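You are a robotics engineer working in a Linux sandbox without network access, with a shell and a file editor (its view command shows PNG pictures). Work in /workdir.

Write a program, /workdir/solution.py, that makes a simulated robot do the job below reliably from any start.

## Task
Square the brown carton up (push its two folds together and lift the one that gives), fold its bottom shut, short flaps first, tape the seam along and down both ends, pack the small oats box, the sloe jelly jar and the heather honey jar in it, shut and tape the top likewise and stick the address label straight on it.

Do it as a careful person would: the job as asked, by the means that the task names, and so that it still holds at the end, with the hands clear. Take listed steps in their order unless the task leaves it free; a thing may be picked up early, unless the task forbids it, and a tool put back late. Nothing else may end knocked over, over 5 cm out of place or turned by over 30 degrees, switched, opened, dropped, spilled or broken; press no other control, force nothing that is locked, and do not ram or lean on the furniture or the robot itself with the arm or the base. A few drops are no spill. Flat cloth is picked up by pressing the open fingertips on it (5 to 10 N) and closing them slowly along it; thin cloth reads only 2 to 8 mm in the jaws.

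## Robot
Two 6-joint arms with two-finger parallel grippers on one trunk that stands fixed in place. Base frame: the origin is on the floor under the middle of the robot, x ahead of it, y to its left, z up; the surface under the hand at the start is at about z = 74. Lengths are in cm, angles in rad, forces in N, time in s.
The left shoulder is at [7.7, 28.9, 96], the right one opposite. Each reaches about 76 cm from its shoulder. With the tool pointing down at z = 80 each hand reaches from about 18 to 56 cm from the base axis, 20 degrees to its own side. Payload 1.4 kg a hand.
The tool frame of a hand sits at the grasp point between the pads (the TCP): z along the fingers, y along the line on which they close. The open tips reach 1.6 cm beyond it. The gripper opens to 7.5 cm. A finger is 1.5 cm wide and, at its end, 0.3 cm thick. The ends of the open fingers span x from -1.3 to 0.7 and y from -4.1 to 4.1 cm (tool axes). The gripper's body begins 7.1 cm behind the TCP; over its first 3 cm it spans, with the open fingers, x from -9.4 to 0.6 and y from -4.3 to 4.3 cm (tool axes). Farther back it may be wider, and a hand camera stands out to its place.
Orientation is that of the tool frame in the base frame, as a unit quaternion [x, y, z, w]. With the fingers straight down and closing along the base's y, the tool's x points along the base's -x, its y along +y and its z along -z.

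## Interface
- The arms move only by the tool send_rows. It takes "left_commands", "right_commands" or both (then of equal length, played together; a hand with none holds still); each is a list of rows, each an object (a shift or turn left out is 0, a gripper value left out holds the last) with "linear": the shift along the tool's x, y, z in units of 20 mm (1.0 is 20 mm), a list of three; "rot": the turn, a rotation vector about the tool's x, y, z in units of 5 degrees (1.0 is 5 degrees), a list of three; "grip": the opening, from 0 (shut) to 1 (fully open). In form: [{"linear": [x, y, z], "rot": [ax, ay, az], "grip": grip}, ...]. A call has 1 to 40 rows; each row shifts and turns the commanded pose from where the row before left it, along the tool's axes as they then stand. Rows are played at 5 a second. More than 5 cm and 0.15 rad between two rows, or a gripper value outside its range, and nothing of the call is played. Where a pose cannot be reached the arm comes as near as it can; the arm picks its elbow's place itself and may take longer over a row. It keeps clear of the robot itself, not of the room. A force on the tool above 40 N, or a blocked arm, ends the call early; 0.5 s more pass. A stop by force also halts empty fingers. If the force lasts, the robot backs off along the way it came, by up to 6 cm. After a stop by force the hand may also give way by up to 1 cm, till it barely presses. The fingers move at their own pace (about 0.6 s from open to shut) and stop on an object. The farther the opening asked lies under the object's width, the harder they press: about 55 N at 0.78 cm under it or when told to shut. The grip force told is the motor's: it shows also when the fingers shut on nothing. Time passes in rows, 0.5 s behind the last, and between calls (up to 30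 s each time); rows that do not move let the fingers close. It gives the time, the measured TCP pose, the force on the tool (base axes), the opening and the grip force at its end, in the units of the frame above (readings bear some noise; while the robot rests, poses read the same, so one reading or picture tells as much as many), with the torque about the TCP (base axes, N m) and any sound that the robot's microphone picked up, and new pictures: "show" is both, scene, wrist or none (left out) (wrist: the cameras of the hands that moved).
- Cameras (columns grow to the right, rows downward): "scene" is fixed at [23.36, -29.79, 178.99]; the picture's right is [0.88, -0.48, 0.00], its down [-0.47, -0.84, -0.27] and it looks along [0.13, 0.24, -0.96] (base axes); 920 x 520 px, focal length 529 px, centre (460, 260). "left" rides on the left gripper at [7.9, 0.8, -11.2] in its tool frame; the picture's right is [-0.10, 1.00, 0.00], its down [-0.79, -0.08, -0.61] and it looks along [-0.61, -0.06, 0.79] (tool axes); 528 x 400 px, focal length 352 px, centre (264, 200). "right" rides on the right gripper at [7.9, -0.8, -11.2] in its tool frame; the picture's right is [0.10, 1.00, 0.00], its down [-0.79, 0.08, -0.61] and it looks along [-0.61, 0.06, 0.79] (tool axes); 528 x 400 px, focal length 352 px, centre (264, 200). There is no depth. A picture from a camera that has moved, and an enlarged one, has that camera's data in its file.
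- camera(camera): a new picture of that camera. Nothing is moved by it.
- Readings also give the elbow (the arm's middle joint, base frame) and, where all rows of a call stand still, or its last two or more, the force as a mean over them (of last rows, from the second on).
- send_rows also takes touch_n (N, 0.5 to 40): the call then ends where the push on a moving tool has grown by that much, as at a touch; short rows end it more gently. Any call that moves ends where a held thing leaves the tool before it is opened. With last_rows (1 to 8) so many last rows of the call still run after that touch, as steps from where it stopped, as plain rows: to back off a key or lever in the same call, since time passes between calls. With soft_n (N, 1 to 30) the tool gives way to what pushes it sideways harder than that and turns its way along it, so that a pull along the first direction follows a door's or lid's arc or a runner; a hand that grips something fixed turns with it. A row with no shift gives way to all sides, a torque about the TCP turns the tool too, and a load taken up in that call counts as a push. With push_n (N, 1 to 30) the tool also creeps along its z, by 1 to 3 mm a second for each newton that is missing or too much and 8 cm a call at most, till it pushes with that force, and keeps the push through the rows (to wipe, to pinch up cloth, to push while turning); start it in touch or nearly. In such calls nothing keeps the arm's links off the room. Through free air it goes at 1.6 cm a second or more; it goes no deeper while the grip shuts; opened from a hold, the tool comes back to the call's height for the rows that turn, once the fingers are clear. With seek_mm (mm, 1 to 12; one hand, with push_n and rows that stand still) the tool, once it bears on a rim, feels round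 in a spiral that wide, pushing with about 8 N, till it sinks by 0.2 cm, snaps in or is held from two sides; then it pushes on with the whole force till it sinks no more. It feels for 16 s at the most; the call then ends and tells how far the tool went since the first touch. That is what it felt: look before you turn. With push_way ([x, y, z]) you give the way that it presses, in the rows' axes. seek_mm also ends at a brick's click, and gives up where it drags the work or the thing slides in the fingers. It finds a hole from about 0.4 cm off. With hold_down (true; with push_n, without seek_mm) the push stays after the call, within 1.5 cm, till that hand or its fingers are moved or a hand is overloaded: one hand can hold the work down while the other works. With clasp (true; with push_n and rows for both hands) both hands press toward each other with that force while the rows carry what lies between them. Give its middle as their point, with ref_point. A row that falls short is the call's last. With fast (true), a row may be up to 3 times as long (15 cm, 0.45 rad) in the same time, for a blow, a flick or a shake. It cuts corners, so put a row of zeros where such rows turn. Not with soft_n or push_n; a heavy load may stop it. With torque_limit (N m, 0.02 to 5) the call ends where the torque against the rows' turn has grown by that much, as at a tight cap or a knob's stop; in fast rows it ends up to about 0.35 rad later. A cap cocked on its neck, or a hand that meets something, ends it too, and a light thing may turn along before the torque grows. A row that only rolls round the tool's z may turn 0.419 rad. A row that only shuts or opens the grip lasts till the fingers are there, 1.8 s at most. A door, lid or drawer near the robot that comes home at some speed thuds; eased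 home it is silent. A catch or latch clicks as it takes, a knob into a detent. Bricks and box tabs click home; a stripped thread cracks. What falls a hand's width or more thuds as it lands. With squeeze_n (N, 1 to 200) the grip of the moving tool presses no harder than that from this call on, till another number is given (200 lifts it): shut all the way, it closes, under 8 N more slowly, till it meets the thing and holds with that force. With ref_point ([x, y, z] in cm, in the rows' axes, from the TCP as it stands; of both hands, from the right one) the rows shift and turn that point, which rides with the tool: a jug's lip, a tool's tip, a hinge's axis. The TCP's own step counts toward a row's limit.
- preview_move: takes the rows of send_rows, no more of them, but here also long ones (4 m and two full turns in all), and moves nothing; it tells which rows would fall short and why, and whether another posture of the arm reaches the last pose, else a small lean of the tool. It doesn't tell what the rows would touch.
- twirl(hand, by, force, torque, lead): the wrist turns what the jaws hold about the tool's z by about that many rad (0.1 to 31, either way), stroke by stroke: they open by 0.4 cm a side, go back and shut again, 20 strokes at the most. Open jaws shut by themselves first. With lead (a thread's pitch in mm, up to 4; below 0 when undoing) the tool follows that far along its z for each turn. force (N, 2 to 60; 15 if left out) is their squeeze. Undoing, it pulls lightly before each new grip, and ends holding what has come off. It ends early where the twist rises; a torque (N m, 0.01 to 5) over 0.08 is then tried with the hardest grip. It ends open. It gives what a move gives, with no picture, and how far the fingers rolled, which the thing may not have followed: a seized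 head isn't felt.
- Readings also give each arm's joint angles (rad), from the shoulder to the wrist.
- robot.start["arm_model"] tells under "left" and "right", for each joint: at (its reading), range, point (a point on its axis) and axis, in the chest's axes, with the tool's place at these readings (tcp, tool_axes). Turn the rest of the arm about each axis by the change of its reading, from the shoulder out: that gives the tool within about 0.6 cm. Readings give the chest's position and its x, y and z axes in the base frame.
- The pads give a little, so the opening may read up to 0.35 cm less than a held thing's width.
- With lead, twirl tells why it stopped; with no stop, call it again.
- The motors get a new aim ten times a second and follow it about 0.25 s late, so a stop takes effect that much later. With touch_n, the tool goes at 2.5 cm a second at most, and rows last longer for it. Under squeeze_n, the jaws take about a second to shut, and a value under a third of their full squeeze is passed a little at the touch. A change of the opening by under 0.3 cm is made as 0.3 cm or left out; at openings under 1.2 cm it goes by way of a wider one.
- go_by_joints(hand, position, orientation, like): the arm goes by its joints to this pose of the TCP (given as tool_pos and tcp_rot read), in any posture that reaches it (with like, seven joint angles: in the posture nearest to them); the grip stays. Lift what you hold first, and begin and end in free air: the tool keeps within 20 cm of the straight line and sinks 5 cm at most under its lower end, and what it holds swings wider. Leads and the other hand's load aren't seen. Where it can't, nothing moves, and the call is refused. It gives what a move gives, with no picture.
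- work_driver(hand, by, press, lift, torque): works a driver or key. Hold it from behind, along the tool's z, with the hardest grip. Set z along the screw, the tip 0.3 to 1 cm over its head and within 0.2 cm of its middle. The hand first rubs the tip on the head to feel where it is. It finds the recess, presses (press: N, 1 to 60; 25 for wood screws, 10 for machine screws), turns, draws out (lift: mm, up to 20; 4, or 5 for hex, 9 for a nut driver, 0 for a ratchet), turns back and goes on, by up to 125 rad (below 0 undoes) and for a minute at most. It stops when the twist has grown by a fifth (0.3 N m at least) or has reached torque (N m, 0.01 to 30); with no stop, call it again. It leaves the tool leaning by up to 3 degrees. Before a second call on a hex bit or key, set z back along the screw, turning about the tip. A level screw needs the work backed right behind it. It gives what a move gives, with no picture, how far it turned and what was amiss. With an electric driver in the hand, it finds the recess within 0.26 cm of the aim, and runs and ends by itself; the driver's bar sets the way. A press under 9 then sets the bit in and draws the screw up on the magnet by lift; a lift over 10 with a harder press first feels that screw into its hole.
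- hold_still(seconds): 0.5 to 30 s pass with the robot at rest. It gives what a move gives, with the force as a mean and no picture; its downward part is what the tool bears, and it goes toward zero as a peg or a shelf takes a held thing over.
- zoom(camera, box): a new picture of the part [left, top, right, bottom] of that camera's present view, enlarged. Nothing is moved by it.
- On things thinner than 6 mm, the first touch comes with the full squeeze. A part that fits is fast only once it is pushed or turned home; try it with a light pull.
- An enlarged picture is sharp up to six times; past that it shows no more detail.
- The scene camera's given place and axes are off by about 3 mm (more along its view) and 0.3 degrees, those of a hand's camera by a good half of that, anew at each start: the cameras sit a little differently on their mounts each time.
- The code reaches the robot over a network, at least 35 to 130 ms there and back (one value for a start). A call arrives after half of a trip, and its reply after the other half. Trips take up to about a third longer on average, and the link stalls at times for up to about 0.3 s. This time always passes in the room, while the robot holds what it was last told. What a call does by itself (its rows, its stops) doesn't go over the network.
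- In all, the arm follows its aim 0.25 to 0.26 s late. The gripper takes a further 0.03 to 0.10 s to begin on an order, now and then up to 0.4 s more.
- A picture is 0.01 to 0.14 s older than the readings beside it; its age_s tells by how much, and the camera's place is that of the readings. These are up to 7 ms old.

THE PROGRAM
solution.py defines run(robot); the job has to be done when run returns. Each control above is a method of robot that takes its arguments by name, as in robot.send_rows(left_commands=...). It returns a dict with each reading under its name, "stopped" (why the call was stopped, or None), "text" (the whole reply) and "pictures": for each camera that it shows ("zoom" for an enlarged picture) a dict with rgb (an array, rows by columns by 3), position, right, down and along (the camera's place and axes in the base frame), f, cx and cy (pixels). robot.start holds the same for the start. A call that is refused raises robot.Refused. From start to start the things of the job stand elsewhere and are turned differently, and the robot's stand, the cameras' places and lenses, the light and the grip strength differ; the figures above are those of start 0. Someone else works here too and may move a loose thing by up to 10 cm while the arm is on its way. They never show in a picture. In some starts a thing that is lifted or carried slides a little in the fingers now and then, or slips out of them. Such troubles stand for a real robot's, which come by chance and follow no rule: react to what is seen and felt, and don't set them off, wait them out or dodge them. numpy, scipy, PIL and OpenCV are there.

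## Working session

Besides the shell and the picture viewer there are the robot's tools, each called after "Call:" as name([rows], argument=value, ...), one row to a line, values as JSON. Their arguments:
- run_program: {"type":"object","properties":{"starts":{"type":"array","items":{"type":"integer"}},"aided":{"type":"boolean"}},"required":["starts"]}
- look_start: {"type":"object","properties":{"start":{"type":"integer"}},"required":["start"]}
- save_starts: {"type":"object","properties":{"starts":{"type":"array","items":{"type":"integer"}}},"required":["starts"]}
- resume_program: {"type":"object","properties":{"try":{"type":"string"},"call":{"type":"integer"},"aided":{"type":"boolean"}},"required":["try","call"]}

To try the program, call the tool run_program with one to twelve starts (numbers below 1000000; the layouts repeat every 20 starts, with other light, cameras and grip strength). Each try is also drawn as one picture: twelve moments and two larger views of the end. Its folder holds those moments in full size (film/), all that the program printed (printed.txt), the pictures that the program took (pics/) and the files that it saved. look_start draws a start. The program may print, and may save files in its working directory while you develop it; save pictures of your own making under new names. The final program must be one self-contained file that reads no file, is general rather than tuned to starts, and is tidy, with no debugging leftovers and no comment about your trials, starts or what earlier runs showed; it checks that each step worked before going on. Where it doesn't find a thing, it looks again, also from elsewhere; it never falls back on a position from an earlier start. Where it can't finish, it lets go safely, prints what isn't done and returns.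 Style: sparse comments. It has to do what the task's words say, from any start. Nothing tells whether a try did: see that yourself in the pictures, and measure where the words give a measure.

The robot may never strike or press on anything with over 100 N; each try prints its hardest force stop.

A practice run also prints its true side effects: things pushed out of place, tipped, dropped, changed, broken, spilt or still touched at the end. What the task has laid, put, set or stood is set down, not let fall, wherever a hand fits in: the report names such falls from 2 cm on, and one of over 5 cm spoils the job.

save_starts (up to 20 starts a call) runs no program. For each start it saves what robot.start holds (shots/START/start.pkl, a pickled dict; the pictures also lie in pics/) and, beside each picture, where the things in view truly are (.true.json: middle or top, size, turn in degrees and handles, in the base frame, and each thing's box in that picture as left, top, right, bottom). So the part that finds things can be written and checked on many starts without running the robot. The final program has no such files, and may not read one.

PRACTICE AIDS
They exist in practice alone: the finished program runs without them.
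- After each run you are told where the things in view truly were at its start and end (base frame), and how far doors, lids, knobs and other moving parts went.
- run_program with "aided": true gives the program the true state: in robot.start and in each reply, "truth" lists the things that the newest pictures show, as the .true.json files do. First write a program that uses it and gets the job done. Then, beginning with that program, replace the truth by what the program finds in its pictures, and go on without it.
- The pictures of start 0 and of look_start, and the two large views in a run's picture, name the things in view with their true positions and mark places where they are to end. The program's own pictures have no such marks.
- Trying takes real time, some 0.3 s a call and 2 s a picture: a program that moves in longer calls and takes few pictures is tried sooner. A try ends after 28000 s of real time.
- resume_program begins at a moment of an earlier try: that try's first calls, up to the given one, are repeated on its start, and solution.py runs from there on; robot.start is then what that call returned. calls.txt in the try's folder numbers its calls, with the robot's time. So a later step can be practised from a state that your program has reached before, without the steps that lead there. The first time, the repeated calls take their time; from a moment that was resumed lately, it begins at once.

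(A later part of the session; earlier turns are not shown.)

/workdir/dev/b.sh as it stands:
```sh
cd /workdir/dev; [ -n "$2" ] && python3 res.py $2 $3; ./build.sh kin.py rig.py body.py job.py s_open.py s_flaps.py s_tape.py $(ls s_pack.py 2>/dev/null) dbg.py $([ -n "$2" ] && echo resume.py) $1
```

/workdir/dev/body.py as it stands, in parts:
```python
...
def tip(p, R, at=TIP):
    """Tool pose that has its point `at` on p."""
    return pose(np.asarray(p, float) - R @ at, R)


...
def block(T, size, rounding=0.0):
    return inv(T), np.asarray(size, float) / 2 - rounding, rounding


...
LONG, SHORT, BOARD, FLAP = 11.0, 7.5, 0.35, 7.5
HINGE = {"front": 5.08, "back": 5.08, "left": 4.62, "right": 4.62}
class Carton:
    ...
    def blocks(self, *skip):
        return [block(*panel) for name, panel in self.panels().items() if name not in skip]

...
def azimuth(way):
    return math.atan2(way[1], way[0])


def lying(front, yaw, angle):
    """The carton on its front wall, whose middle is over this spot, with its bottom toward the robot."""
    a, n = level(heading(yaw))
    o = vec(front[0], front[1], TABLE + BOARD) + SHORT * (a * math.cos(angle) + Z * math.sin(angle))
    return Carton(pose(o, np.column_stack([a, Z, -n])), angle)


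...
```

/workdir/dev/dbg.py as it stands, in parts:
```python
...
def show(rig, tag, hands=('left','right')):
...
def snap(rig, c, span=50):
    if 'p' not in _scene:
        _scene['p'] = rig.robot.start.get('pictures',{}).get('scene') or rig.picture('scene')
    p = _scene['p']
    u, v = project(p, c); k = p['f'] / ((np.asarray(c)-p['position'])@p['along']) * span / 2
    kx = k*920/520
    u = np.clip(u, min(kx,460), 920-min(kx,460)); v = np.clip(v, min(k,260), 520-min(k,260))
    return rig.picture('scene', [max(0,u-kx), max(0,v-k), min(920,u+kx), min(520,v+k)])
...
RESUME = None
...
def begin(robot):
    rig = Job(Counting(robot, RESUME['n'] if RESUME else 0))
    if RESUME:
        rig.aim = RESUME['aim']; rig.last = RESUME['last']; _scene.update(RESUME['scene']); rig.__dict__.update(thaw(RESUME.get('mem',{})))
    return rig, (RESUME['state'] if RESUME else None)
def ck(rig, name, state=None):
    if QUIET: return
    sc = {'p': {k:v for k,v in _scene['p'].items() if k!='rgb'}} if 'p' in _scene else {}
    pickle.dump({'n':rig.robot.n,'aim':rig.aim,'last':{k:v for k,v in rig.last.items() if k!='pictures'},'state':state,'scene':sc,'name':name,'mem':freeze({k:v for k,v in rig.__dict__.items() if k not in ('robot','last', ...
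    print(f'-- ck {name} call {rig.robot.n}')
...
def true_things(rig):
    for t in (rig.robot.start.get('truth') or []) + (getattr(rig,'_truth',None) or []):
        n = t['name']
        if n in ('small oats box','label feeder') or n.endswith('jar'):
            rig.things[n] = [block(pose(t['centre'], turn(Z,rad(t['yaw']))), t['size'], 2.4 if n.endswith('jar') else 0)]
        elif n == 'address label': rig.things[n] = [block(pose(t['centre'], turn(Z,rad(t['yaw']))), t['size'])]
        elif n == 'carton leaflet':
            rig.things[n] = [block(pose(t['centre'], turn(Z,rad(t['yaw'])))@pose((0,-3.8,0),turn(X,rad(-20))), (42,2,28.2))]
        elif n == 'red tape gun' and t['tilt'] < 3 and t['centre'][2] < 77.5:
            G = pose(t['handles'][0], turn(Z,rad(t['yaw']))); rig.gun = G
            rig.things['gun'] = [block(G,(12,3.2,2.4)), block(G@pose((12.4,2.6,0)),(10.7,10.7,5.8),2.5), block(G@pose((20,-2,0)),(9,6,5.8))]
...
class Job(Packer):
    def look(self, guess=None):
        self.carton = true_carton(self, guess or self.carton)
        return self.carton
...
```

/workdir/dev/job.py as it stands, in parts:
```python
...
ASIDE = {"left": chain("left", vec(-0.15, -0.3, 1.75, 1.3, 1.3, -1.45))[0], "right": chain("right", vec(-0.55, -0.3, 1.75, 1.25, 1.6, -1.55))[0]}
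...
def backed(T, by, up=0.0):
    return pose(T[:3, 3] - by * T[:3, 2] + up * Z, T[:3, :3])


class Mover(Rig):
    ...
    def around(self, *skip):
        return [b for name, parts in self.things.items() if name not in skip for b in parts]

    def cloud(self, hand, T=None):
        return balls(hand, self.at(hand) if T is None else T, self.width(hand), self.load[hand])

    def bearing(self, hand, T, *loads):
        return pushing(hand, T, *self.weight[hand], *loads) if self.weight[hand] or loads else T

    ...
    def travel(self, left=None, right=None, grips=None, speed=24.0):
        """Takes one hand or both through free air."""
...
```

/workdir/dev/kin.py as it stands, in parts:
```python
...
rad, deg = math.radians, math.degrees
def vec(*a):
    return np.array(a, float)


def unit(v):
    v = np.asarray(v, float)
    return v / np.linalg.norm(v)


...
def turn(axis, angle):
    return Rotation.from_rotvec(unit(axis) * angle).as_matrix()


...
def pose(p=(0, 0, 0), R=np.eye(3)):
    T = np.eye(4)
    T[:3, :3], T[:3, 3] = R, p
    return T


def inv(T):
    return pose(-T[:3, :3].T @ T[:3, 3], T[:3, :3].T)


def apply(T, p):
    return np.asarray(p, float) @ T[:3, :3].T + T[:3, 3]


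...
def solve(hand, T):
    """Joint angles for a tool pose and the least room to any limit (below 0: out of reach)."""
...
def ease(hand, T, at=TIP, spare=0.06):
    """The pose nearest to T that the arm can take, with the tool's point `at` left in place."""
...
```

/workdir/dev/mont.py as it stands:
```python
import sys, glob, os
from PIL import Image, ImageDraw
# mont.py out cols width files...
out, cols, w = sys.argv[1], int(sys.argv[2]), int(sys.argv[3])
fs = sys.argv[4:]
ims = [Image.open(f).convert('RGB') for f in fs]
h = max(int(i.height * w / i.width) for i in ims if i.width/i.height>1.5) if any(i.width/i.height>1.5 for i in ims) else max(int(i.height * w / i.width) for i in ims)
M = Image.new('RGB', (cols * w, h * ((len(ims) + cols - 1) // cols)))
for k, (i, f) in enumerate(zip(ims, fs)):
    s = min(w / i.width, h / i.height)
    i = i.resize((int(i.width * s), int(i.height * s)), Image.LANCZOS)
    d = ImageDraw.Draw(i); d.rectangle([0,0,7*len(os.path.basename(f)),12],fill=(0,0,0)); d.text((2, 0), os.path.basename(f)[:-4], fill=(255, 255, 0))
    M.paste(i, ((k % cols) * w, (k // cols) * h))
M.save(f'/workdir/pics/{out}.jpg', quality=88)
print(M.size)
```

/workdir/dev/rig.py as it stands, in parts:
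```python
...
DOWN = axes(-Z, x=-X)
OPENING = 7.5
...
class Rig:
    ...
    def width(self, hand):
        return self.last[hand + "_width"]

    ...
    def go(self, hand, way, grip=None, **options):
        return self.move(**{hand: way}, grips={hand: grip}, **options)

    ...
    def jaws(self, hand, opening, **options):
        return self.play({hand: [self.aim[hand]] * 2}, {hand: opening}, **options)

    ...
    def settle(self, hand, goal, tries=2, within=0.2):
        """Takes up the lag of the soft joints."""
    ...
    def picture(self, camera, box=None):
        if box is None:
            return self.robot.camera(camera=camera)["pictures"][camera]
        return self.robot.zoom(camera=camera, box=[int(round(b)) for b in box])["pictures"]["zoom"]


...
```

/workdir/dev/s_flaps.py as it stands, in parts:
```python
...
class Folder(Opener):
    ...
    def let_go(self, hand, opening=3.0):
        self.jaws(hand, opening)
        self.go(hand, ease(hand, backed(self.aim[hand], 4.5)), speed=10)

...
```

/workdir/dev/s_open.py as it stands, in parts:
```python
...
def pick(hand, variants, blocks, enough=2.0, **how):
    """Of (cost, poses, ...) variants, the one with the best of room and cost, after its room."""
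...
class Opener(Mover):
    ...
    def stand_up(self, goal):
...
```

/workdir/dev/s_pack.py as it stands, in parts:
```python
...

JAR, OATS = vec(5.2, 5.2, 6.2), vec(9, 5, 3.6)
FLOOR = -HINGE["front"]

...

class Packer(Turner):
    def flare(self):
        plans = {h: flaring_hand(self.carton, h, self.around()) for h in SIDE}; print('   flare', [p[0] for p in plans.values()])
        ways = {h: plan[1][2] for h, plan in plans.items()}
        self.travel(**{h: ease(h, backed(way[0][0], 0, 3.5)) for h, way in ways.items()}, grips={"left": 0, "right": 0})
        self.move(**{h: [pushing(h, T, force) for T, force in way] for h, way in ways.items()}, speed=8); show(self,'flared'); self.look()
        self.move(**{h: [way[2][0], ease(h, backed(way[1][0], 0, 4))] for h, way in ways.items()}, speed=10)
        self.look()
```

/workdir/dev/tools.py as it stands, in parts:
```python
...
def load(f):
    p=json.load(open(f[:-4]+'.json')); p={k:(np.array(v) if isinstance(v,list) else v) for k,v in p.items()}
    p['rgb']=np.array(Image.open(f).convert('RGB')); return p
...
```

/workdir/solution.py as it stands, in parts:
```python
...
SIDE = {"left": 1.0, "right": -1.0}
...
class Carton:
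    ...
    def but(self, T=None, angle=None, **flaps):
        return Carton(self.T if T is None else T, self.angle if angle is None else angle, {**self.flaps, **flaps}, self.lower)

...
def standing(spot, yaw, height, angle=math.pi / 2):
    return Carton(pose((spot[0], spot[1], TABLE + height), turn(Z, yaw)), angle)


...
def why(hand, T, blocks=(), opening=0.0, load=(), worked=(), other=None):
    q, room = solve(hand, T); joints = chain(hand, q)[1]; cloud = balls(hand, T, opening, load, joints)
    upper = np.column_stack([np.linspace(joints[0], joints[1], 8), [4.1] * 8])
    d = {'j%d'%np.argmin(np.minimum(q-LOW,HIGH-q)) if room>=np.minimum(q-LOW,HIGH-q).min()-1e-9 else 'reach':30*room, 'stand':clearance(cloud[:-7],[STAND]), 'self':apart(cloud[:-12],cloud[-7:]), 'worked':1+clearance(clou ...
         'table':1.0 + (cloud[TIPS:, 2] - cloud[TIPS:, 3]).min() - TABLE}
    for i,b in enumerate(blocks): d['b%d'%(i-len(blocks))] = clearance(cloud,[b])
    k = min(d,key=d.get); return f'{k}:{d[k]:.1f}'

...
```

View /workdir/pics/z.jpg

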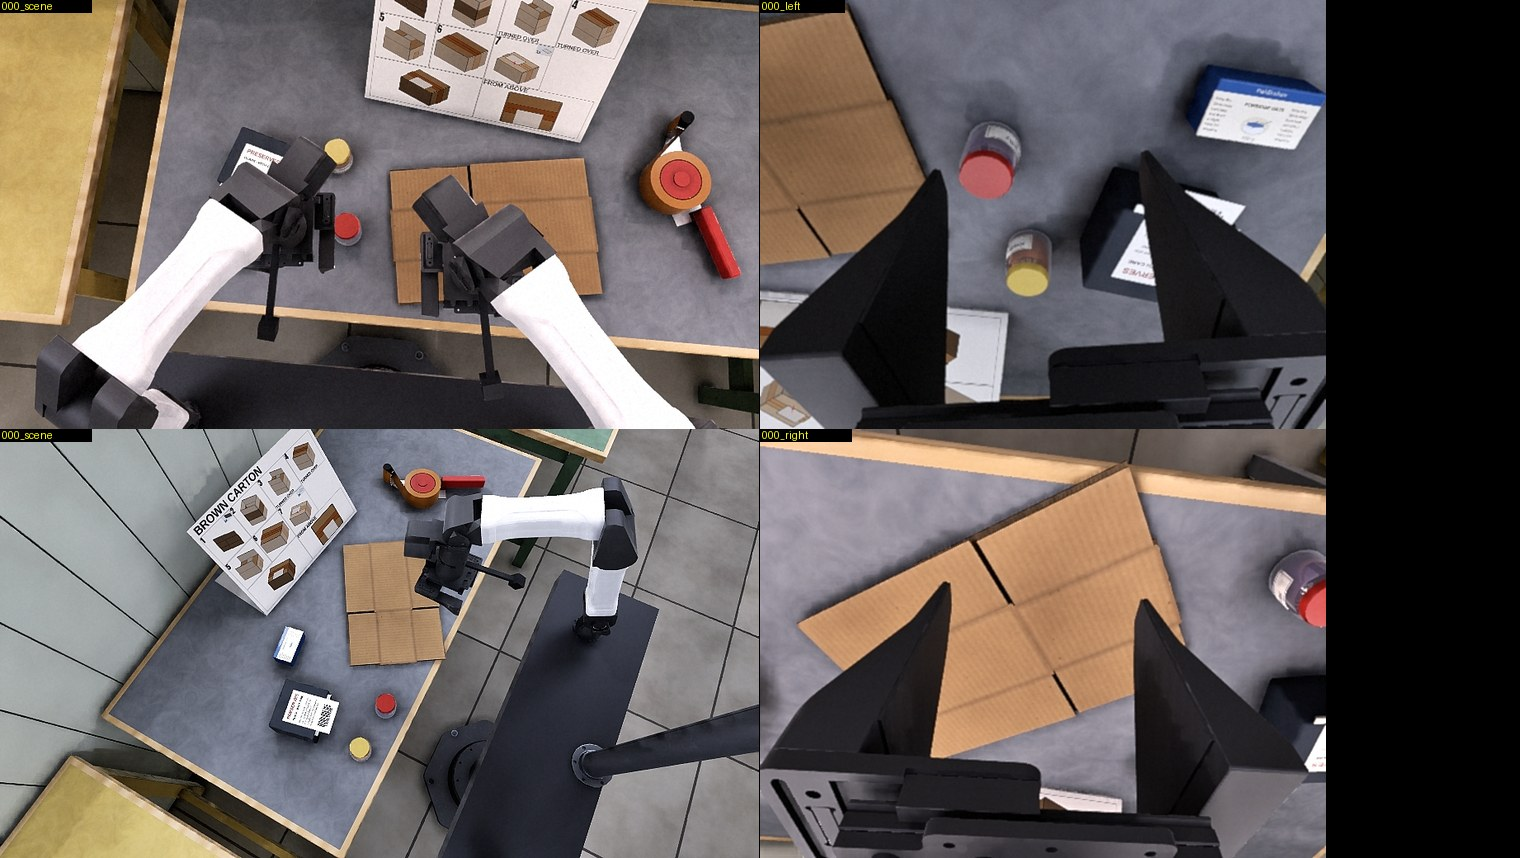

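```bash
cd /workdir/dev; python3 mont.py z 2 760 ../runs/074_start27/pics/264_zoom.png $(ls ../runs/068_start27/pics/*zoom.png | tail -1) $(ls ../runs/068_start27/pics/*scene.png | sed -n '4p;9p')
```

```text
(1520, 858)
```

View /workdir/pics/z.jpg

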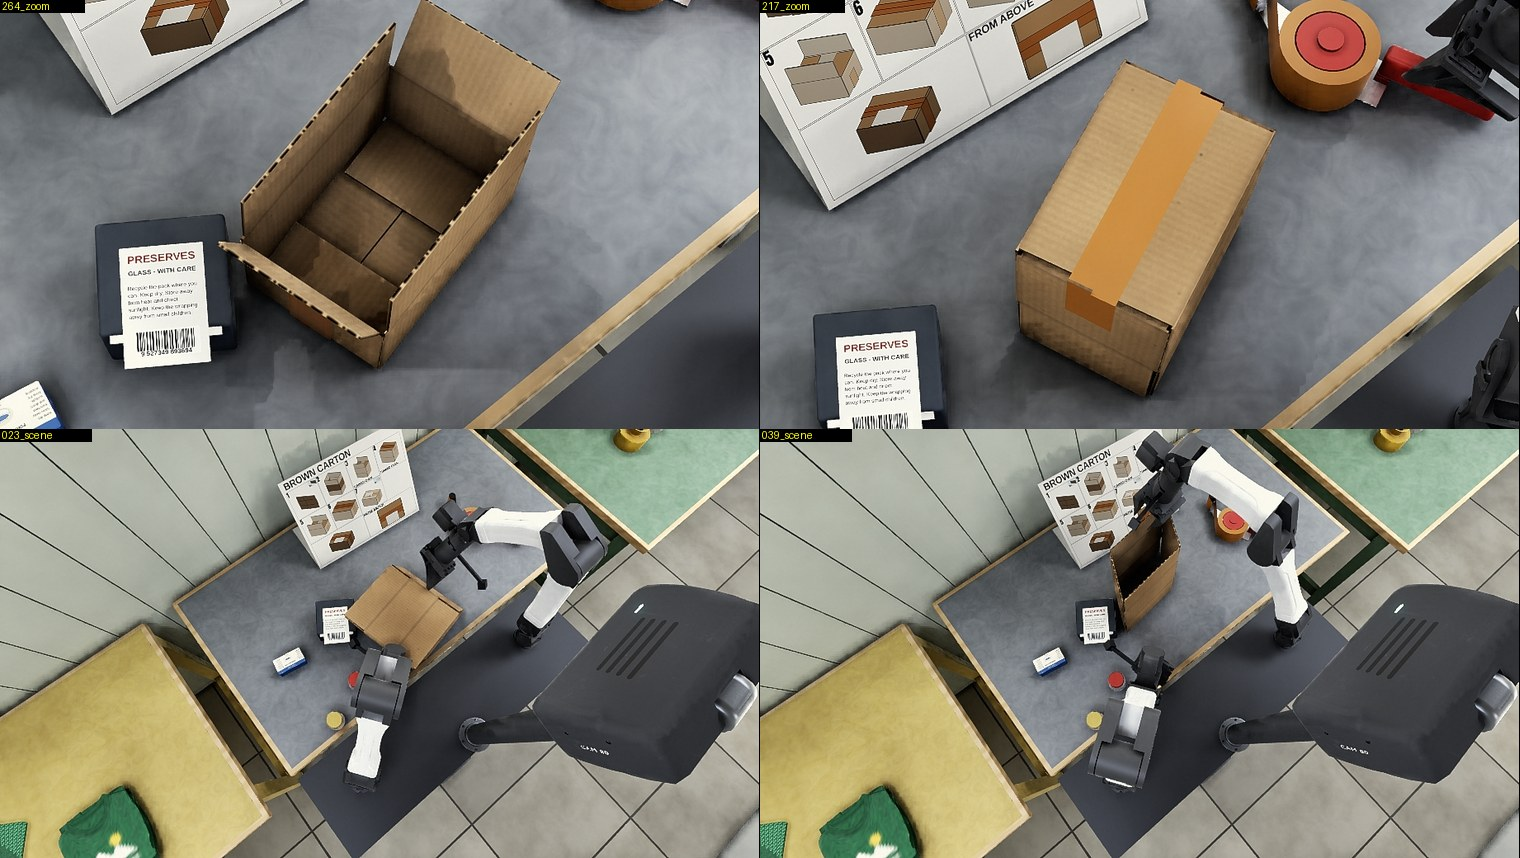

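```bash
cd /workdir/dev; python3 - <<'E'
s=open('s_pack.py').read()
s=s.replace('''class Packer(Turner):''','''def jar_hold(tilt):
    """The tool's pose in the jar's frame."""
    return tip((0, 0, JAR[2] / 2 - 2.6), turn(Y, rad(tilt)) @ DOWN)


def oats_hold(tilt):
    return tip((-1.6, 0, OATS[2] / 2 - 1.8), turn(Y, rad(tilt)) @ DOWN)


def bulk(name, hold):
    points = [(x, y, 0, 2.0) for x in (-2.9, 0, 2.9) for y in (-0.8, 0.8)] if name == "oats" else [(0, 0, z, 2.7) for z in (-0.9, 0.9)]
    points = np.array(points)
    return np.column_stack([apply(inv(hold), points[:, :3]), points[:, 3]])


def stowing(carton, place, blocks):
    """The two jars stand between the short flaps of the bottom, and the oats lie across them."""
    variants = []
    if place == 2:
        for tilt, swing in itertools.product((-8, -12, -18), (0, 8, -8)):
            berth = carton.T @ pose((0, 0.5, FLOOR + JAR[2] + OATS[2] / 2), turn(Z, rad(90 + swing)))
            variants.append((abs(tilt + 10) / 30 + abs(swing) / 10, [berth @ oats_hold(tilt)], oats_hold(tilt), berth))
    else:
        for tilt, lean in itertools.product((0, -6, -12, 6), ((13, 16, 19), (-7, -10, -4))[place]):
            foot = pose((0, (4.0, -3.0)[place], FLOOR + JAR[0] / 2 * abs(math.sin(rad(lean)))), turn(X, rad(lean)))
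            berth = carton.T @ foot @ pose(JAR[2] / 2 * Z)
            variants.append((abs(tilt) / 40 + abs(lean) / 30, [berth @ jar_hold(tilt)], jar_hold(tilt), berth))
    for variant in variants:
        variant[1].extend(backed(variant[1][0], d) for d in (3, 6))
    return pick("left", variants, blocks + carton.blocks(), opening=6.0)


class Packer(Turner):''')
s+='''
    def take(self, name, at, hold):
        turns = (0, 180) if name == "oats" else range(0, 360, 15)
        variants = []
        for k in turns:
            T = at @ pose(R=turn(Z, rad(k))) @ hold
            variants.append((abs(solve("left", T)[0][5]) / 3, [T, backed(T, 0, 5)]))
        room, (_, (T, above)) = pick("left", variants, self.around(name) + self.carton.blocks(), opening=OPENING, other=self.cloud("right")); print('   take', name, room)
        self.travel(left=above, grips={"left": OPENING})
        self.go("left", backed(T, 0, 0.5), speed=8)
        self.settle("left", T)
        self.jaws("left", 0, squeeze_n=6 if name == "oats" else 25); show(self,'gripped',('left',))
        self.load["left"], self.weight["left"] = bulk(name, hold), [(1.5 * Z, 0 * Z)]
        del self.things[name]
        self.go("left", self.bearing("left", above), speed=10)

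    def stow(self, name, place):
        room, (cost, (T, *_), hold, berth) = stowing(self.carton, place, self.around(name)); print('   stow', name, room, cost)
        self.take(name, self.goods[name], hold)
        held = inv(hold)[:3, 3]
        rise = (self.carton.o[2] + HINGE["front"] + FLAP + 4.5 - berth[2, 3])
        way = [ease("left", backed(T, d), held) for d in np.linspace(rise, 0, 6)]
        self.travel(left=way[0]); self.picture('left')
        self.go("left", [self.bearing("left", W) for W in way[1:-1]], speed=8)
        self.settle("left", way[-2]); self.picture('left')
        self.go("left", backed(way[-1] @ inv(way[-2]) @ self.aim["left"], 0, -0.7), speed=5); show(self,'down',('left',))
        self.jaws("left", self.width("left") + 1.3)
        self.load["left"], self.weight["left"] = (), ()
        self.go("left", way[-2:0:-1], speed=10)
'''
open('s_pack.py','w').write(s)
s=open('dbg.py').read()
s=s.replace("""            rig.things[n] = [block(pose(t['centre'], turn(Z,rad(t['yaw']))), t['size'], 2.4 if n.endswith('jar') else 0)]""","""            k = {'small oats box':'oats','label feeder':'feeder'}.get(n, n.split()[0].replace('heather','honey'))
            rig.things.pop(n,None); rig.__dict__.setdefault('goods',{})[k] = pose(t['centre'], turn(Z,rad(t['yaw'])))
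            if k not in getattr(rig,'packed',()): rig.things[k] = [block(pose(t['centre'], turn(Z,rad(t['yaw']))), t['size'], 2.4 if n.endswith('jar') else 0)]""")
s+='''
def goods_in(rig):
    c=rig.carton
    for t in rig._truth:
        if t['name'].endswith(('jar','oats box')): print('     ', t['name'], np.round(apply(inv(c.T),t['centre']),2), 'yaw', round(t['yaw']-deg(azimuth(c.a))), 'tilt', t.get('tilt'))
'''
open('dbg.py','w').write(s)
E
cat > e26.py <<'E'
def run(robot):
    rig, st = begin(robot); at = RESUME['name']
    if at=='flared':
        rig.travel(right=ASIDE['right']); rig.packed=[]; rig.look()
        for k,n in enumerate(('sloe','honey','oats')):
            rig.stow(n,k); rig.packed.append(n); rig.travel(left=ASIDE['left']); rig.look(); goods_in(rig); snap(rig,rig.carton.o,30); ck(rig,n)
E
./b.sh e26.py 74 flared; python3 mock.py 7 2>&1 | tail -20
```

```text
074_start27 call 226
built
   stow sloe -0.18109703867634863 0.7333333333333334
Traceback (most recent call last):
  File "/workdir/dev/mock.py", line 44, in <module>
    m = Mock(int(sys.argv[1]), start); sol.run(m); print('mock time', round(m.t), 'calls', m.n)
                                       ~~~~~~~^^^
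  File "/workdir/solution.py", line 1342, in run
    rig.stow(n,k); rig.packed.append(n); rig.travel(left=ASIDE['left']); rig.look(); goods_in(rig); snap(rig,rig.carton.o,30); ck(rig,n)
    ~~~~~~~~^^^^^
  File "/workdir/solution.py", line 1090, in stow
    self.take(name, self.goods[name], hold)
                    ^^^^^^^^^^
AttributeError: 'Job' object has no attribute 'goods'
```

```bash
cd /workdir/dev; sed -i "s/rig.packed=\[\]; rig.look()/rig.packed=[]; true_things(rig); rig.look()/" e26.py; sed -i "s/^    return pick(\"left\", variants, blocks + carton.blocks(), opening=6.0)/    r=pick(\"left\", variants, blocks + carton.blocks(), opening=6.0); print([why('left',T,blocks+carton.blocks(),6.0) for T in r[1][1]], carton.T[:3,:3].T@r[1][1][0][:3,2]); return r/" s_pack.py; ./b.sh e26.py 74 flared; python3 mock.py 7 2>&1 | tail -20
```

```text
074_start27 call 226
built
   take sloe 2.0
   ! tight way 0.7 ('left', 'reach:1.3')
      small oats box [-36.57  15.53  -3.45] yaw 156 tilt 0
      sloe jelly jar [-28.98  -4.94  -2.21] yaw -42 tilt 0
      heather honey jar [-41.86  -7.17  -2.22] yaw 145 tilt 0
['b-11:-0.9', 'b-11:-0.8', 'b-11:-0.7'] [ 0.21 -0.07 -0.98]
   stow honey -0.9449148547113866 0.43333333333333335
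   take honey 1.337259573690536
   ! tight way 0.7 ('left', 'reach:1.3')
      small oats box [-36.57  15.53  -3.45] yaw 156 tilt 0
      sloe jelly jar [-28.98  -4.94  -2.21] yaw -42 tilt 0
      heather honey jar [-41.86  -7.17  -2.22] yaw 145 tilt 0
['b-8:1.1', 'reach:0.4', 'reach:-1.2'] [ 0.04  0.31 -0.95]
   stow oats -1.1705715628037439 1.0666666666666667
   take oats 2.0
   ! tight way 0.6 ('left', 'reach:1.3')
      small oats box [-36.57  15.53  -3.45] yaw 156 tilt 0
      sloe jelly jar [-28.98  -4.94  -2.21] yaw -42 tilt 0
      heather honey jar [-41.86  -7.17  -2.22] yaw 145 tilt 0
mock time 71 calls 50
```

```bash
cd /workdir/dev; cat > t5.py <<'E'
exec(open('/workdir/solution.py').read())
import sys
def table(hand,spot,yaw):
    c=standing(spot,rad(yaw),5.4); c=c.but(left=-0.5,right=-0.5)
    out=[]
    for place,(b,leans) in enumerate(((4.0,(10,13,16,19)),(-3.0,(-7,-10,-13,-16)))):
        best=(-9,)
        for tilt in (0,-8,-16,8,16):
          for lean in leans:
           for flip in (0,180):
            foot = pose((0, b, FLOOR + JAR[0] / 2 * abs(math.sin(rad(lean)))), turn(X, rad(lean))@turn(Z,rad(flip)))
            T=c.T@foot@pose(JAR[2]/2*Z)@jar_hold(tilt)
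            w=[why(hand,backed(T,d),c.blocks(),6.0) for d in (0,4,8)]
            m=min(w,key=lambda s:float(s.split(':')[1])); v=float(m.split(':')[1])
            if v>best[0]: best=(v,m,tilt,lean,flip)
        out.append(best[1:])
    best=(-9,)
    for tilt in (0,-8,-16,-24,8):
      for flip in (90,-90):
        T=c.T@pose((0,0.5,FLOOR+JAR[2]+OATS[2]/2),turn(Z,rad(flip)))@oats_hold(tilt)
        w=[why(hand,backed(T,d),c.blocks(),6.0) for d in (0,3,6)]
        m=min(w,key=lambda s:float(s.split(':')[1])); v=float(m.split(':')[1])
        if v>best[0]: best=(v,m,tilt,flip)
    print(hand,spot,yaw,out,best[1:])
for hand in SIDE:
  for spot,yaw in (((40,-12),-76),((36,-10),-76),((33,-8),-76),((36,-4),-76),((36,-10),-60),((36,-10),-95),((36,-20),-76)): table(hand,spot,yaw)
E
python3 t5.py
```

```text
left (40, -12) -76 [('b-11:-0.8', -8, 19, 0), ('b-5:-0.9', -16, -10, 0)] ('reach:-1.2', -24, 90)
left (36, -10) -76 [('b-11:0.2', -8, 16, 0), ('b-11:-0.3', -8, -7, 0)] ('b-8:1.7', -16, 90)
left (33, -8) -76 [('b-11:0.2', 0, 16, 0), ('b-11:0.3', -8, -10, 0)] ('b-8:1.7', -16, 90)
left (36, -4) -76 [('b-11:0.2', 0, 16, 0), ('b-11:0.3', -8, -10, 0)] ('b-8:1.7', -16, 90)
left (36, -10) -60 [('b-11:0.2', -8, 16, 0), ('b-11:0.3', -8, -10, 0)] ('j3:0.5', -16, 90)
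left (36, -10) -95 [('b-11:0.2', 0, 16, 0), ('b-11:-0.3', -8, -7, 0)] ('b-8:1.7', -16, 90)
left (36, -20) -76 [('reach:-3.7', -16, 19, 0), ()] ()
right (40, -12) -76 [('b-11:0.2', 0, 16, 0), ('b-11:0.3', 0, -10, 0)] ('b-8:1.7', -16, 90)
right (36, -10) -76 [('b-11:0.2', 0, 16, 0), ('b-11:0.3', 0, -10, 0)] ('b-8:1.7', -16, 90)
right (33, -8) -76 [('b-11:0.2', 0, 16, 0), ('b-11:0.3', 0, -10, 0)] ('b-8:1.7', -16, 90)
right (36, -4) -76 [('b-11:0.2', 0, 16, 0), ('b-11:0.3', 0, -10, 0)] ('b-8:1.7', -16, 90)
right (36, -10) -60 [('b-11:0.2', 0, 16, 0), ('b-11:0.3', 0, -10, 0)] ('b-8:1.7', -16, 90)
right (36, -10) -95 [('b-11:0.2', 0, 16, 180), ('b-11:0.3', 0, -10, 180)] ('b-8:1.7', -16, 90)
right (36, -20) -76 [('b-11:0.2', 0, 16, 0), ('b-11:0.3', 0, -10, 0)] ('b-8:1.7', -16, 90)
```

```bash
cd /workdir/dev; cat > e26.py <<'E'
def run(robot):
    rig, st = begin(robot); at = RESUME['name']; rig.packed=[]; true_things(rig)
    if at=='side':
        c=rig.carton; rig.look(lying(c.o,azimuth(c.a),rad(90)))
        goal=standing((33,-10),rad(-78),5.45); rig.stand_up(goal); rig.let_go('right',5); rig.look(goal)
        if rig.carton.o[2]>80: return
        rig.flare(); ck(rig,'flared'); at='flared'
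    if at=='flared':
        rig.travel(right=ASIDE['right']); rig.look()
        for k,n in enumerate(('sloe','honey','oats')):
            rig.stow(n,k); rig.packed.append(n); rig.travel(left=ASIDE['left']); rig.look(); goods_in(rig); snap(rig,rig.carton.o,30); ck(rig,n)
E
sed -i 's/((13, 16, 19), (-7, -10, -4))/((13, 16, 19), (-7, -10, -13))/' s_pack.py
./b.sh e26.py 74 side
```

```text
074_start27 call 210
built
```

Call:
resume_program(try="074_start27", call=210, aided=true)

```text
start 27: the program ran to its end; ended at 504 s after 72 calls; force stops 0; side effects: none; picture: runs/075_start27/film.png
truly, at the start (base frame, cm): brown carton middle [38.3, -16.7, 74.2], turned -110.0 degrees; small oats box middle [46.3, 27.3, 75.8], turned 80.0 degrees; brown carton inside top [34.1, -15.2, 81.8], turned -110.0 degrees; sloe jelly jar middle [28.2, 15.1, 77.1], turned -118.0 degrees; heather honey jar middle [23.0, 27.1, 77.1], turned 69.0 degrees; address label middle [45.1, 9.6, 81.5], turned -124.0 degrees; brown carton left bottom flap middle [31.5, -10.5, 74.8], turned to 0.0 degrees (shut 90.0, open 0.0); brown carton front bottom flap middle [29.9, -13.7, 74.2], turned to 0.0 degrees (shut 90.0, open 0.0); brown carton left wall middle [39.5, -13.4, 74.8], turned to 2.0 degrees (shut 90.0, open 0.0); brown carton back bottom flap middle [24.8, -27.8, 75.1], turned to 0.0 degrees (shut 90.0, open 0.0); brown carton left top flap middle [47.5, -16.3, 74.8], turned to 0.0 degrees (shut 90.0, open 0.0); brown carton back wall middle [33.2, -30.8, 75.1], turned to 178.0 degrees (shut 90.0, open 0.0); brown carton front top flap middle [46.6, -19.7, 74.2], turned to 0.0 degrees (shut 90.0, open 0.0); label feeder middle [47.3, 8.1, 77.7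], turned -124.0 degrees; brown carton back top flap middle [41.6, -33.8, 75.1], turned to 0.0 degrees (shut 90.0, open 0.0)
truly, at the end (base frame, cm): brown carton middle [27.1, -12.2, 79.2], turned 102.0 degrees; small oats box middle [37.3, -10.1, 83.3], turned -169.0 degrees; brown carton inside top [34.6, -10.6, 74.8], turned 102.0 degrees; sloe jelly jar middle [38.8, -9.4, 77.5], turned 178.0 degrees; heather honey jar middle [31.4, -11.6, 77.5], turned -48.0 degrees; address label middle [45.1, 9.6, 81.5], turned -124.0 degrees; brown carton left top flap middle [37.3, -23.0, 87.3], turned to -28.0 degrees (shut 90.0, open 0.0); brown carton right top flap middle [31.8, 2.2, 87.4], turned to -25.2 degrees (shut 90.0, open 0.0); red tape gun middle [44.1, -54.0, 76.9], turned 23.0 degrees; brown carton left wall middle [36.9, -21.2, 79.2], turned to 87.9 degrees (shut 90.0, open 0.0); label feeder middle [47.3, 8.1, 77.7], turned -124.0 degrees; brown carton front top flap middle [27.0, -12.2, 88.1], turned to -1.0 degrees (shut 90.0, open 0.0); brown carton right wall middle [32.2, 0.6, 79.2], turned to 87.9 degrees (shut 90.0, open 0.0)
truly, parts that move: brown carton left bottom flap turns from 90 (shut) to 0 (open) degrees: 0 at the start, 0 to 91.6 on the way, 90.1 at the end; brown carton front bottom flap turns from 90 (shut) to 0 (open) degrees: 0 at the start, 0 to 90.4 on the way, 90.2 at the end; brown carton left wall turns from 90 (shut) to 0 (open) degrees: 2 at the start, 2 to 87.9 on the way, 87.9 at the end; brown carton back bottom flap turns from 90 (shut) to 0 (open) degrees: 0 at the start, 0 to 90.5 on the way, 90.3 at the end; brown carton left top flap turns from 90 (shut) to 0 (open) degrees: 0 at the start, -59 to 0 on the way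, -28 at the end; brown carton back wall turns from 90 (shut) to 0 (open) degrees: 178 at the start, 92.1 to 178 on the way, 92.1 at the end; brown carton front top flap turns from 90 (shut) to 0 (open) degrees: 0 at the start, -3.7 to 1.7 on the way, -1 at the end; brown carton back top flap turns from 90 (shut) to 0 (open) degrees: 0 at the start, 0 to 16.8 on the way, 3.4 at the end
3] pinch | r [ 40.1 -14.6  96.1] e[-0.2 -0.1  0.1] r0.6 F[-1 -2  0] w0.29 // stops so far: 1
   o[ 40.5 -13.7  82.6] yaw99 [-0.56 -0.09  0.83] th87.9 fB=90 kB=90 rB=93 kT=4
[389.6] down | r [42.3 -9.4 91.2] e[ 0.9 -0.5  1.8] r4.1 F[-1 -4  4] w0.29 // stops so far: 1
   o[ 36.7 -10.1  79.5] yaw101  th88.1 fB=90 kB=90 lB=91 rB=93
   o[ 34.9 -10.4  79.3] yaw104  th88.0 kB=90 rB=93
   flare [2.0, 2.0]
[415.8] flared | l [28.   3.6 88.1] e[ 0.6 -2.5  1.2] r7.4 F[ 0 -4  5] w0.00 | r [ 36.3 -26.4  88.5] e[-0.   0.8  1.2] r2.0 F[0 2 4] w0.00 // stops so far: 1
   o[ 34.9 -10.2  79.3] yaw102  th87.9 fB=90 lB=91 rB=92 lT=-59 rT=-54
   o[ 34.9 -10.2  79.3] yaw102  th87.9 fB=90 lB=91 rB=92 lT=-28 rT=-25
-- ck flared call 226
   o[ 35.  -10.2  79.3] yaw102  th87.9 fB=90 kB=90 rB=92 lT=-28 rT=-25
['b-8:0.4', 'b-8:1.1', 'b-11:0.4'] [ 0.1   0.27 -0.96]
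   stow sloe 0.3940104843441772 0.6833333333333333
   take sloe 2.0
[427.1] gripped | l [28.  15.4 79. ] e[-0.8 -0.   0.1] r0.9 F[-2  1  0] w5.02 // stops so far: 1
[438.9] down | l [37.2 -9.2 80.1] e[-1.   0.3  1.3] r1.0 F[-2  2  2] w5.02 // stops so far: 1
   o[ 35.  -10.2  79.3] yaw102  th87.8 lT=-28 rT=-25
      small oats box [-34.5   18.63  -3.59] yaw 158 tilt 0
      sloe jelly jar [-0.02  3.09 -1.81] yaw 257 tilt 0
      heather honey jar [-38.99  -4.22  -2.16] yaw 147 tilt 0
-- ck sloe call 246
['b-11:-0.3', 'b-11:0.1', 'b-11:0.5'] [ 0.1  -0.12 -0.99]
   stow honey -0.2992327884054846 0.3833333333333333
   take honey 1.956780544627788
[456.0] gripped | l [22.8 26.9 79.1] e[-1.4 -0.1 -0.3] r1.3 F[ 0  0 -1] w5.18 // stops so far: 1
[468.4] down | l [ 32.6 -10.8  80.2] e[-0.2  0.   1.3] r1.7 F[ 0 -1  1] w5.15 // stops so far: 1
   o[ 34.5 -10.3  79.3] yaw102  th87.9 lT=-28 rT=-25
      small oats box [-34.35  19.32  -3.57] yaw 158 tilt 0
      sloe jelly jar [-0.    4.38 -1.8 ] yaw 256 tilt 0
      heather honey jar [ 0.7  -2.93 -1.77] yaw 30 tilt 0
-- ck honey call 264
['b-8:1.6', 'b-11:2.3', 'b-11:2.4'] [ 0.    0.31 -0.95]
   stow oats 1.5625556203027706 0.26666666666666666
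   take oats 2.0
[485.1] gripped | l [46.  25.  77.2] e[-1.2  0.4  0.1] r1.5 F[-2  1  0] w4.93 // stops so far: 1
[496.7] down | l [ 34.  -10.7  81.6] e[ 0.2 -0.3  1.7] r2.4 F[1 1 6] w4.90 // stops so far: 1
   o[ 34.6 -10.3  79.3] yaw102  th87.9 lT=-28 rT=-25
      small oats box [0.37 2.75 3.99] yaw -91 tilt 146
      sloe jelly jar [-0.    4.32 -1.82] yaw 256 tilt 0
      heather honey jar [ 0.6  -3.38 -1.77] yaw 30 tilt 0
-- ck oats call 282
```

```bash
cd /workdir/dev; ls ../runs/075_start27/pics/*.png | xargs -n1 basename | tr '\n' ' '; python3 mont.py z 3 500 $(ls ../runs/075_start27/pics/*left.png | sed -n '1p;2p;5p;6p') $(ls ../runs/075_start27/pics/*zoom.png | tail -2)
```

```text
248_scene.png 249_scene.png 254_scene.png 256_scene.png 259_scene.png 263_scene.png 265_scene.png 267_scene.png 275_left.png 279_left.png 285_scene.png 286_zoom.png 294_left.png 298_left.png 304_scene.png 305_zoom.png 313_left.png 317_left.png 323_scene.png 324_zoom.png (1500, 564)
```

View /workdir/pics/z.jpg

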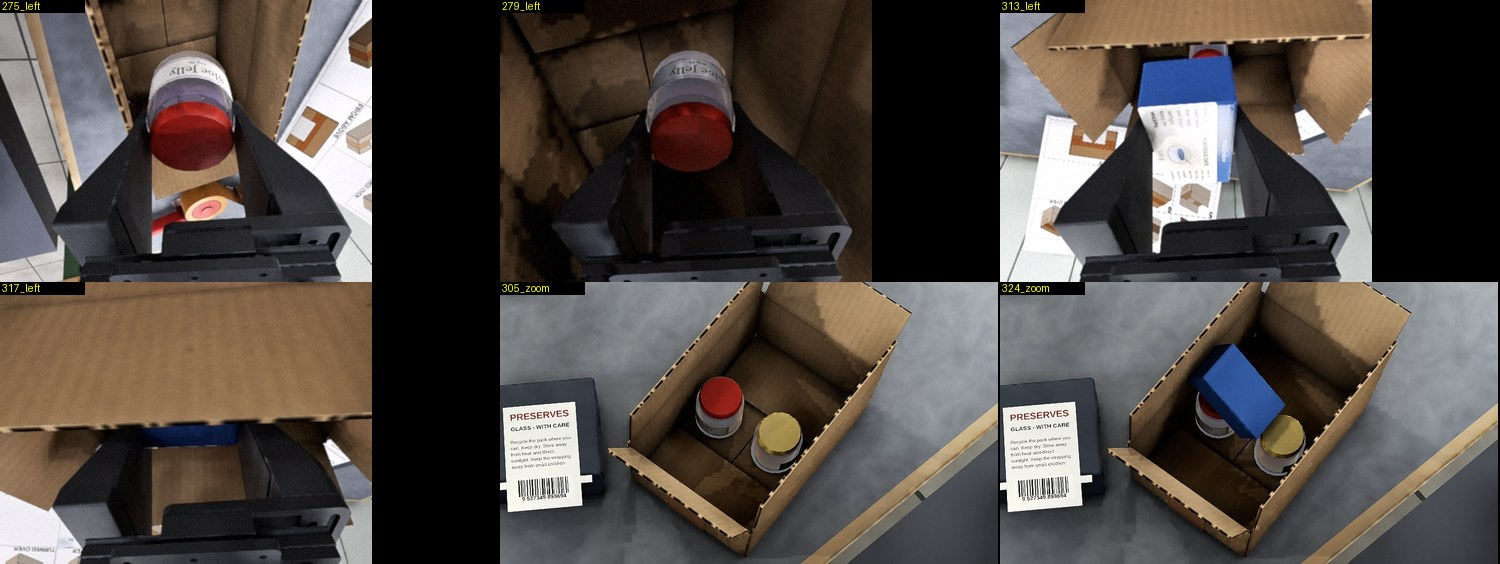

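```bash
cd /workdir/dev; python3 - <<'E'
s=open('s_pack.py').read()
i=s.index('def jar_hold'); j=s.index('class Packer')
s=s[:i]+'''def holding(name, tilt):
    """The tool's pose in the frame of what it packs."""
    return tip((0, 0, GOODS[name][2] / 2 - 2.3), turn(Y, rad(tilt)) @ DOWN, vec(-0.5, 0, 1.4))


def bulk(name, hold):
    points = vec(*[(x, y, 0, 2.0) for x in (-2.9, 0, 2.9) for y in (-0.8, 0.8)] if name == "oats" else [(0, 0, z, 2.7) for z in (-0.9, 0.9)])
    return np.column_stack([apply(inv(hold), points[:, :3]), points[:, 3]])


def stowing(carton, name, blocks):
    """Poses of the left hand on its way up from where the thing belongs, and its hold on it."""
    (a, b), size, variants = BERTHS[name], GOODS[name], []
    for tilt, more in itertools.product((0, -8, -16, -24, -32), (0, 3, -3)):
        lean, hold = rad(3.6 * b + more), holding(name, tilt)
        berth = carton.T @ pose((a, b, FLOOR + size[1] / 2 * abs(math.sin(lean))), turn(X, lean)) @ pose(size[2] / 2 * Z)
        way = [pose(d * berth[:3, 2]) @ berth @ hold for d in (0, 3, 6)]
        variants.append((abs(tilt) / 60 + abs(more) / 20, way, hold))
    r = pick("left", variants, blocks + carton.blocks(), opening=6.0); print([why('left',T,blocks+carton.blocks(),6.0) for T in r[1][1]], carton.T[:3,:3].T@r[1][1][0][:3,2]); return r


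'''+s[j:]
s=s.replace('''JAR, OATS = vec(5.2, 5.2, 6.2), vec(9, 5, 3.6)
FLOOR = -HINGE["front"]''','''GOODS = {"oats": vec(9, 5, 3.6), "sloe": vec(5.2, 5.2, 6.2), "honey": vec(5.2, 5.2, 6.2)}
BERTHS = {"oats": (2.0, 4.0), "sloe": (5.8, -2.5), "honey": (-0.3, -2.5)}
FLOOR = -4.5''')
i=s.index('    def stow(')
s=s[:i]+'''    def stow(self, name):
        room, (cost, (T, above, _), hold) = stowing(self.carton, name, self.around(name)); print('   stow', name, room, cost)
        self.take(name, self.goods[name], hold)
        held, up = inv(hold)[:3, 3], unit(above[:3, 3] - T[:3, 3])
        way = [ease("left", pose(d * up) @ T, held) for d in (18.5, 14, 10, 6, 3, 0)]
        self.travel(left=way[0]); self.picture('left')
        self.go("left", [self.bearing("left", W) for W in way[1:-1]], speed=8)
        self.settle("left", way[-2])
        self.go("left", backed(way[-1] @ inv(way[-2]) @ self.aim["left"], 0, -0.7), speed=5); show(self,'down',('left',))
        self.jaws("left", self.width("left") + 1.3)
        self.load["left"], self.weight["left"] = (), ()
        self.go("left", way[-2:0:-1], speed=10)
'''
s=s.replace('squeeze_n=6 if','squeeze_n=15 if')
open('s_pack.py','w').write(s)
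s=open('e26.py').read()
s=s.replace("for k,n in enumerate(('sloe','honey','oats')):","for n in GOODS:").replace('rig.stow(n,k)','rig.stow(n)')
open('e26.py','w').write(s)
E
./b.sh e26.py 75 flared;  python3 mock.py 7 2>&1 | grep -v "jar \[\|box \["
```

```text
075_start27 call 226
built
['b-8:0.0', 'b-8:0.8', 'b-11:0.7'] [ 0.14  0.3  -0.94]
   stow oats 0.048418434115168774 0.2833333333333333
   take oats 2.0
   ! tight way 0.7 ('left', 'reach:1.3')
['b-11:0.5', 'b-8:0.8', 'b-8:0.6'] [ 0.41 -0.14 -0.9 ]
   stow sloe 0.4973863422293072 0.4
   take sloe 2.0
   ! tight way 0.7 ('left', 'reach:1.3')
MOCK call 23 left room 0.04 [ 0.88  0.79  0.61  1.16  1.24 -0.34] [ 37.  -13.7 102.3]
MOCK call 25 left room 0.04 [ 0.9   0.94  0.61  1.14  1.25 -0.35] [ 36.4 -15.   94.6]
['b-11:0.6', 'b-11:1.0', 'reach:0.2'] [ 0.14 -0.15 -0.98]
   stow honey 0.16856887107026353 0.13333333333333333
   take honey 1.540601221212563
   ! tight way 0.6 ('left', 'reach:1.3')
mock time 71 calls 47
```

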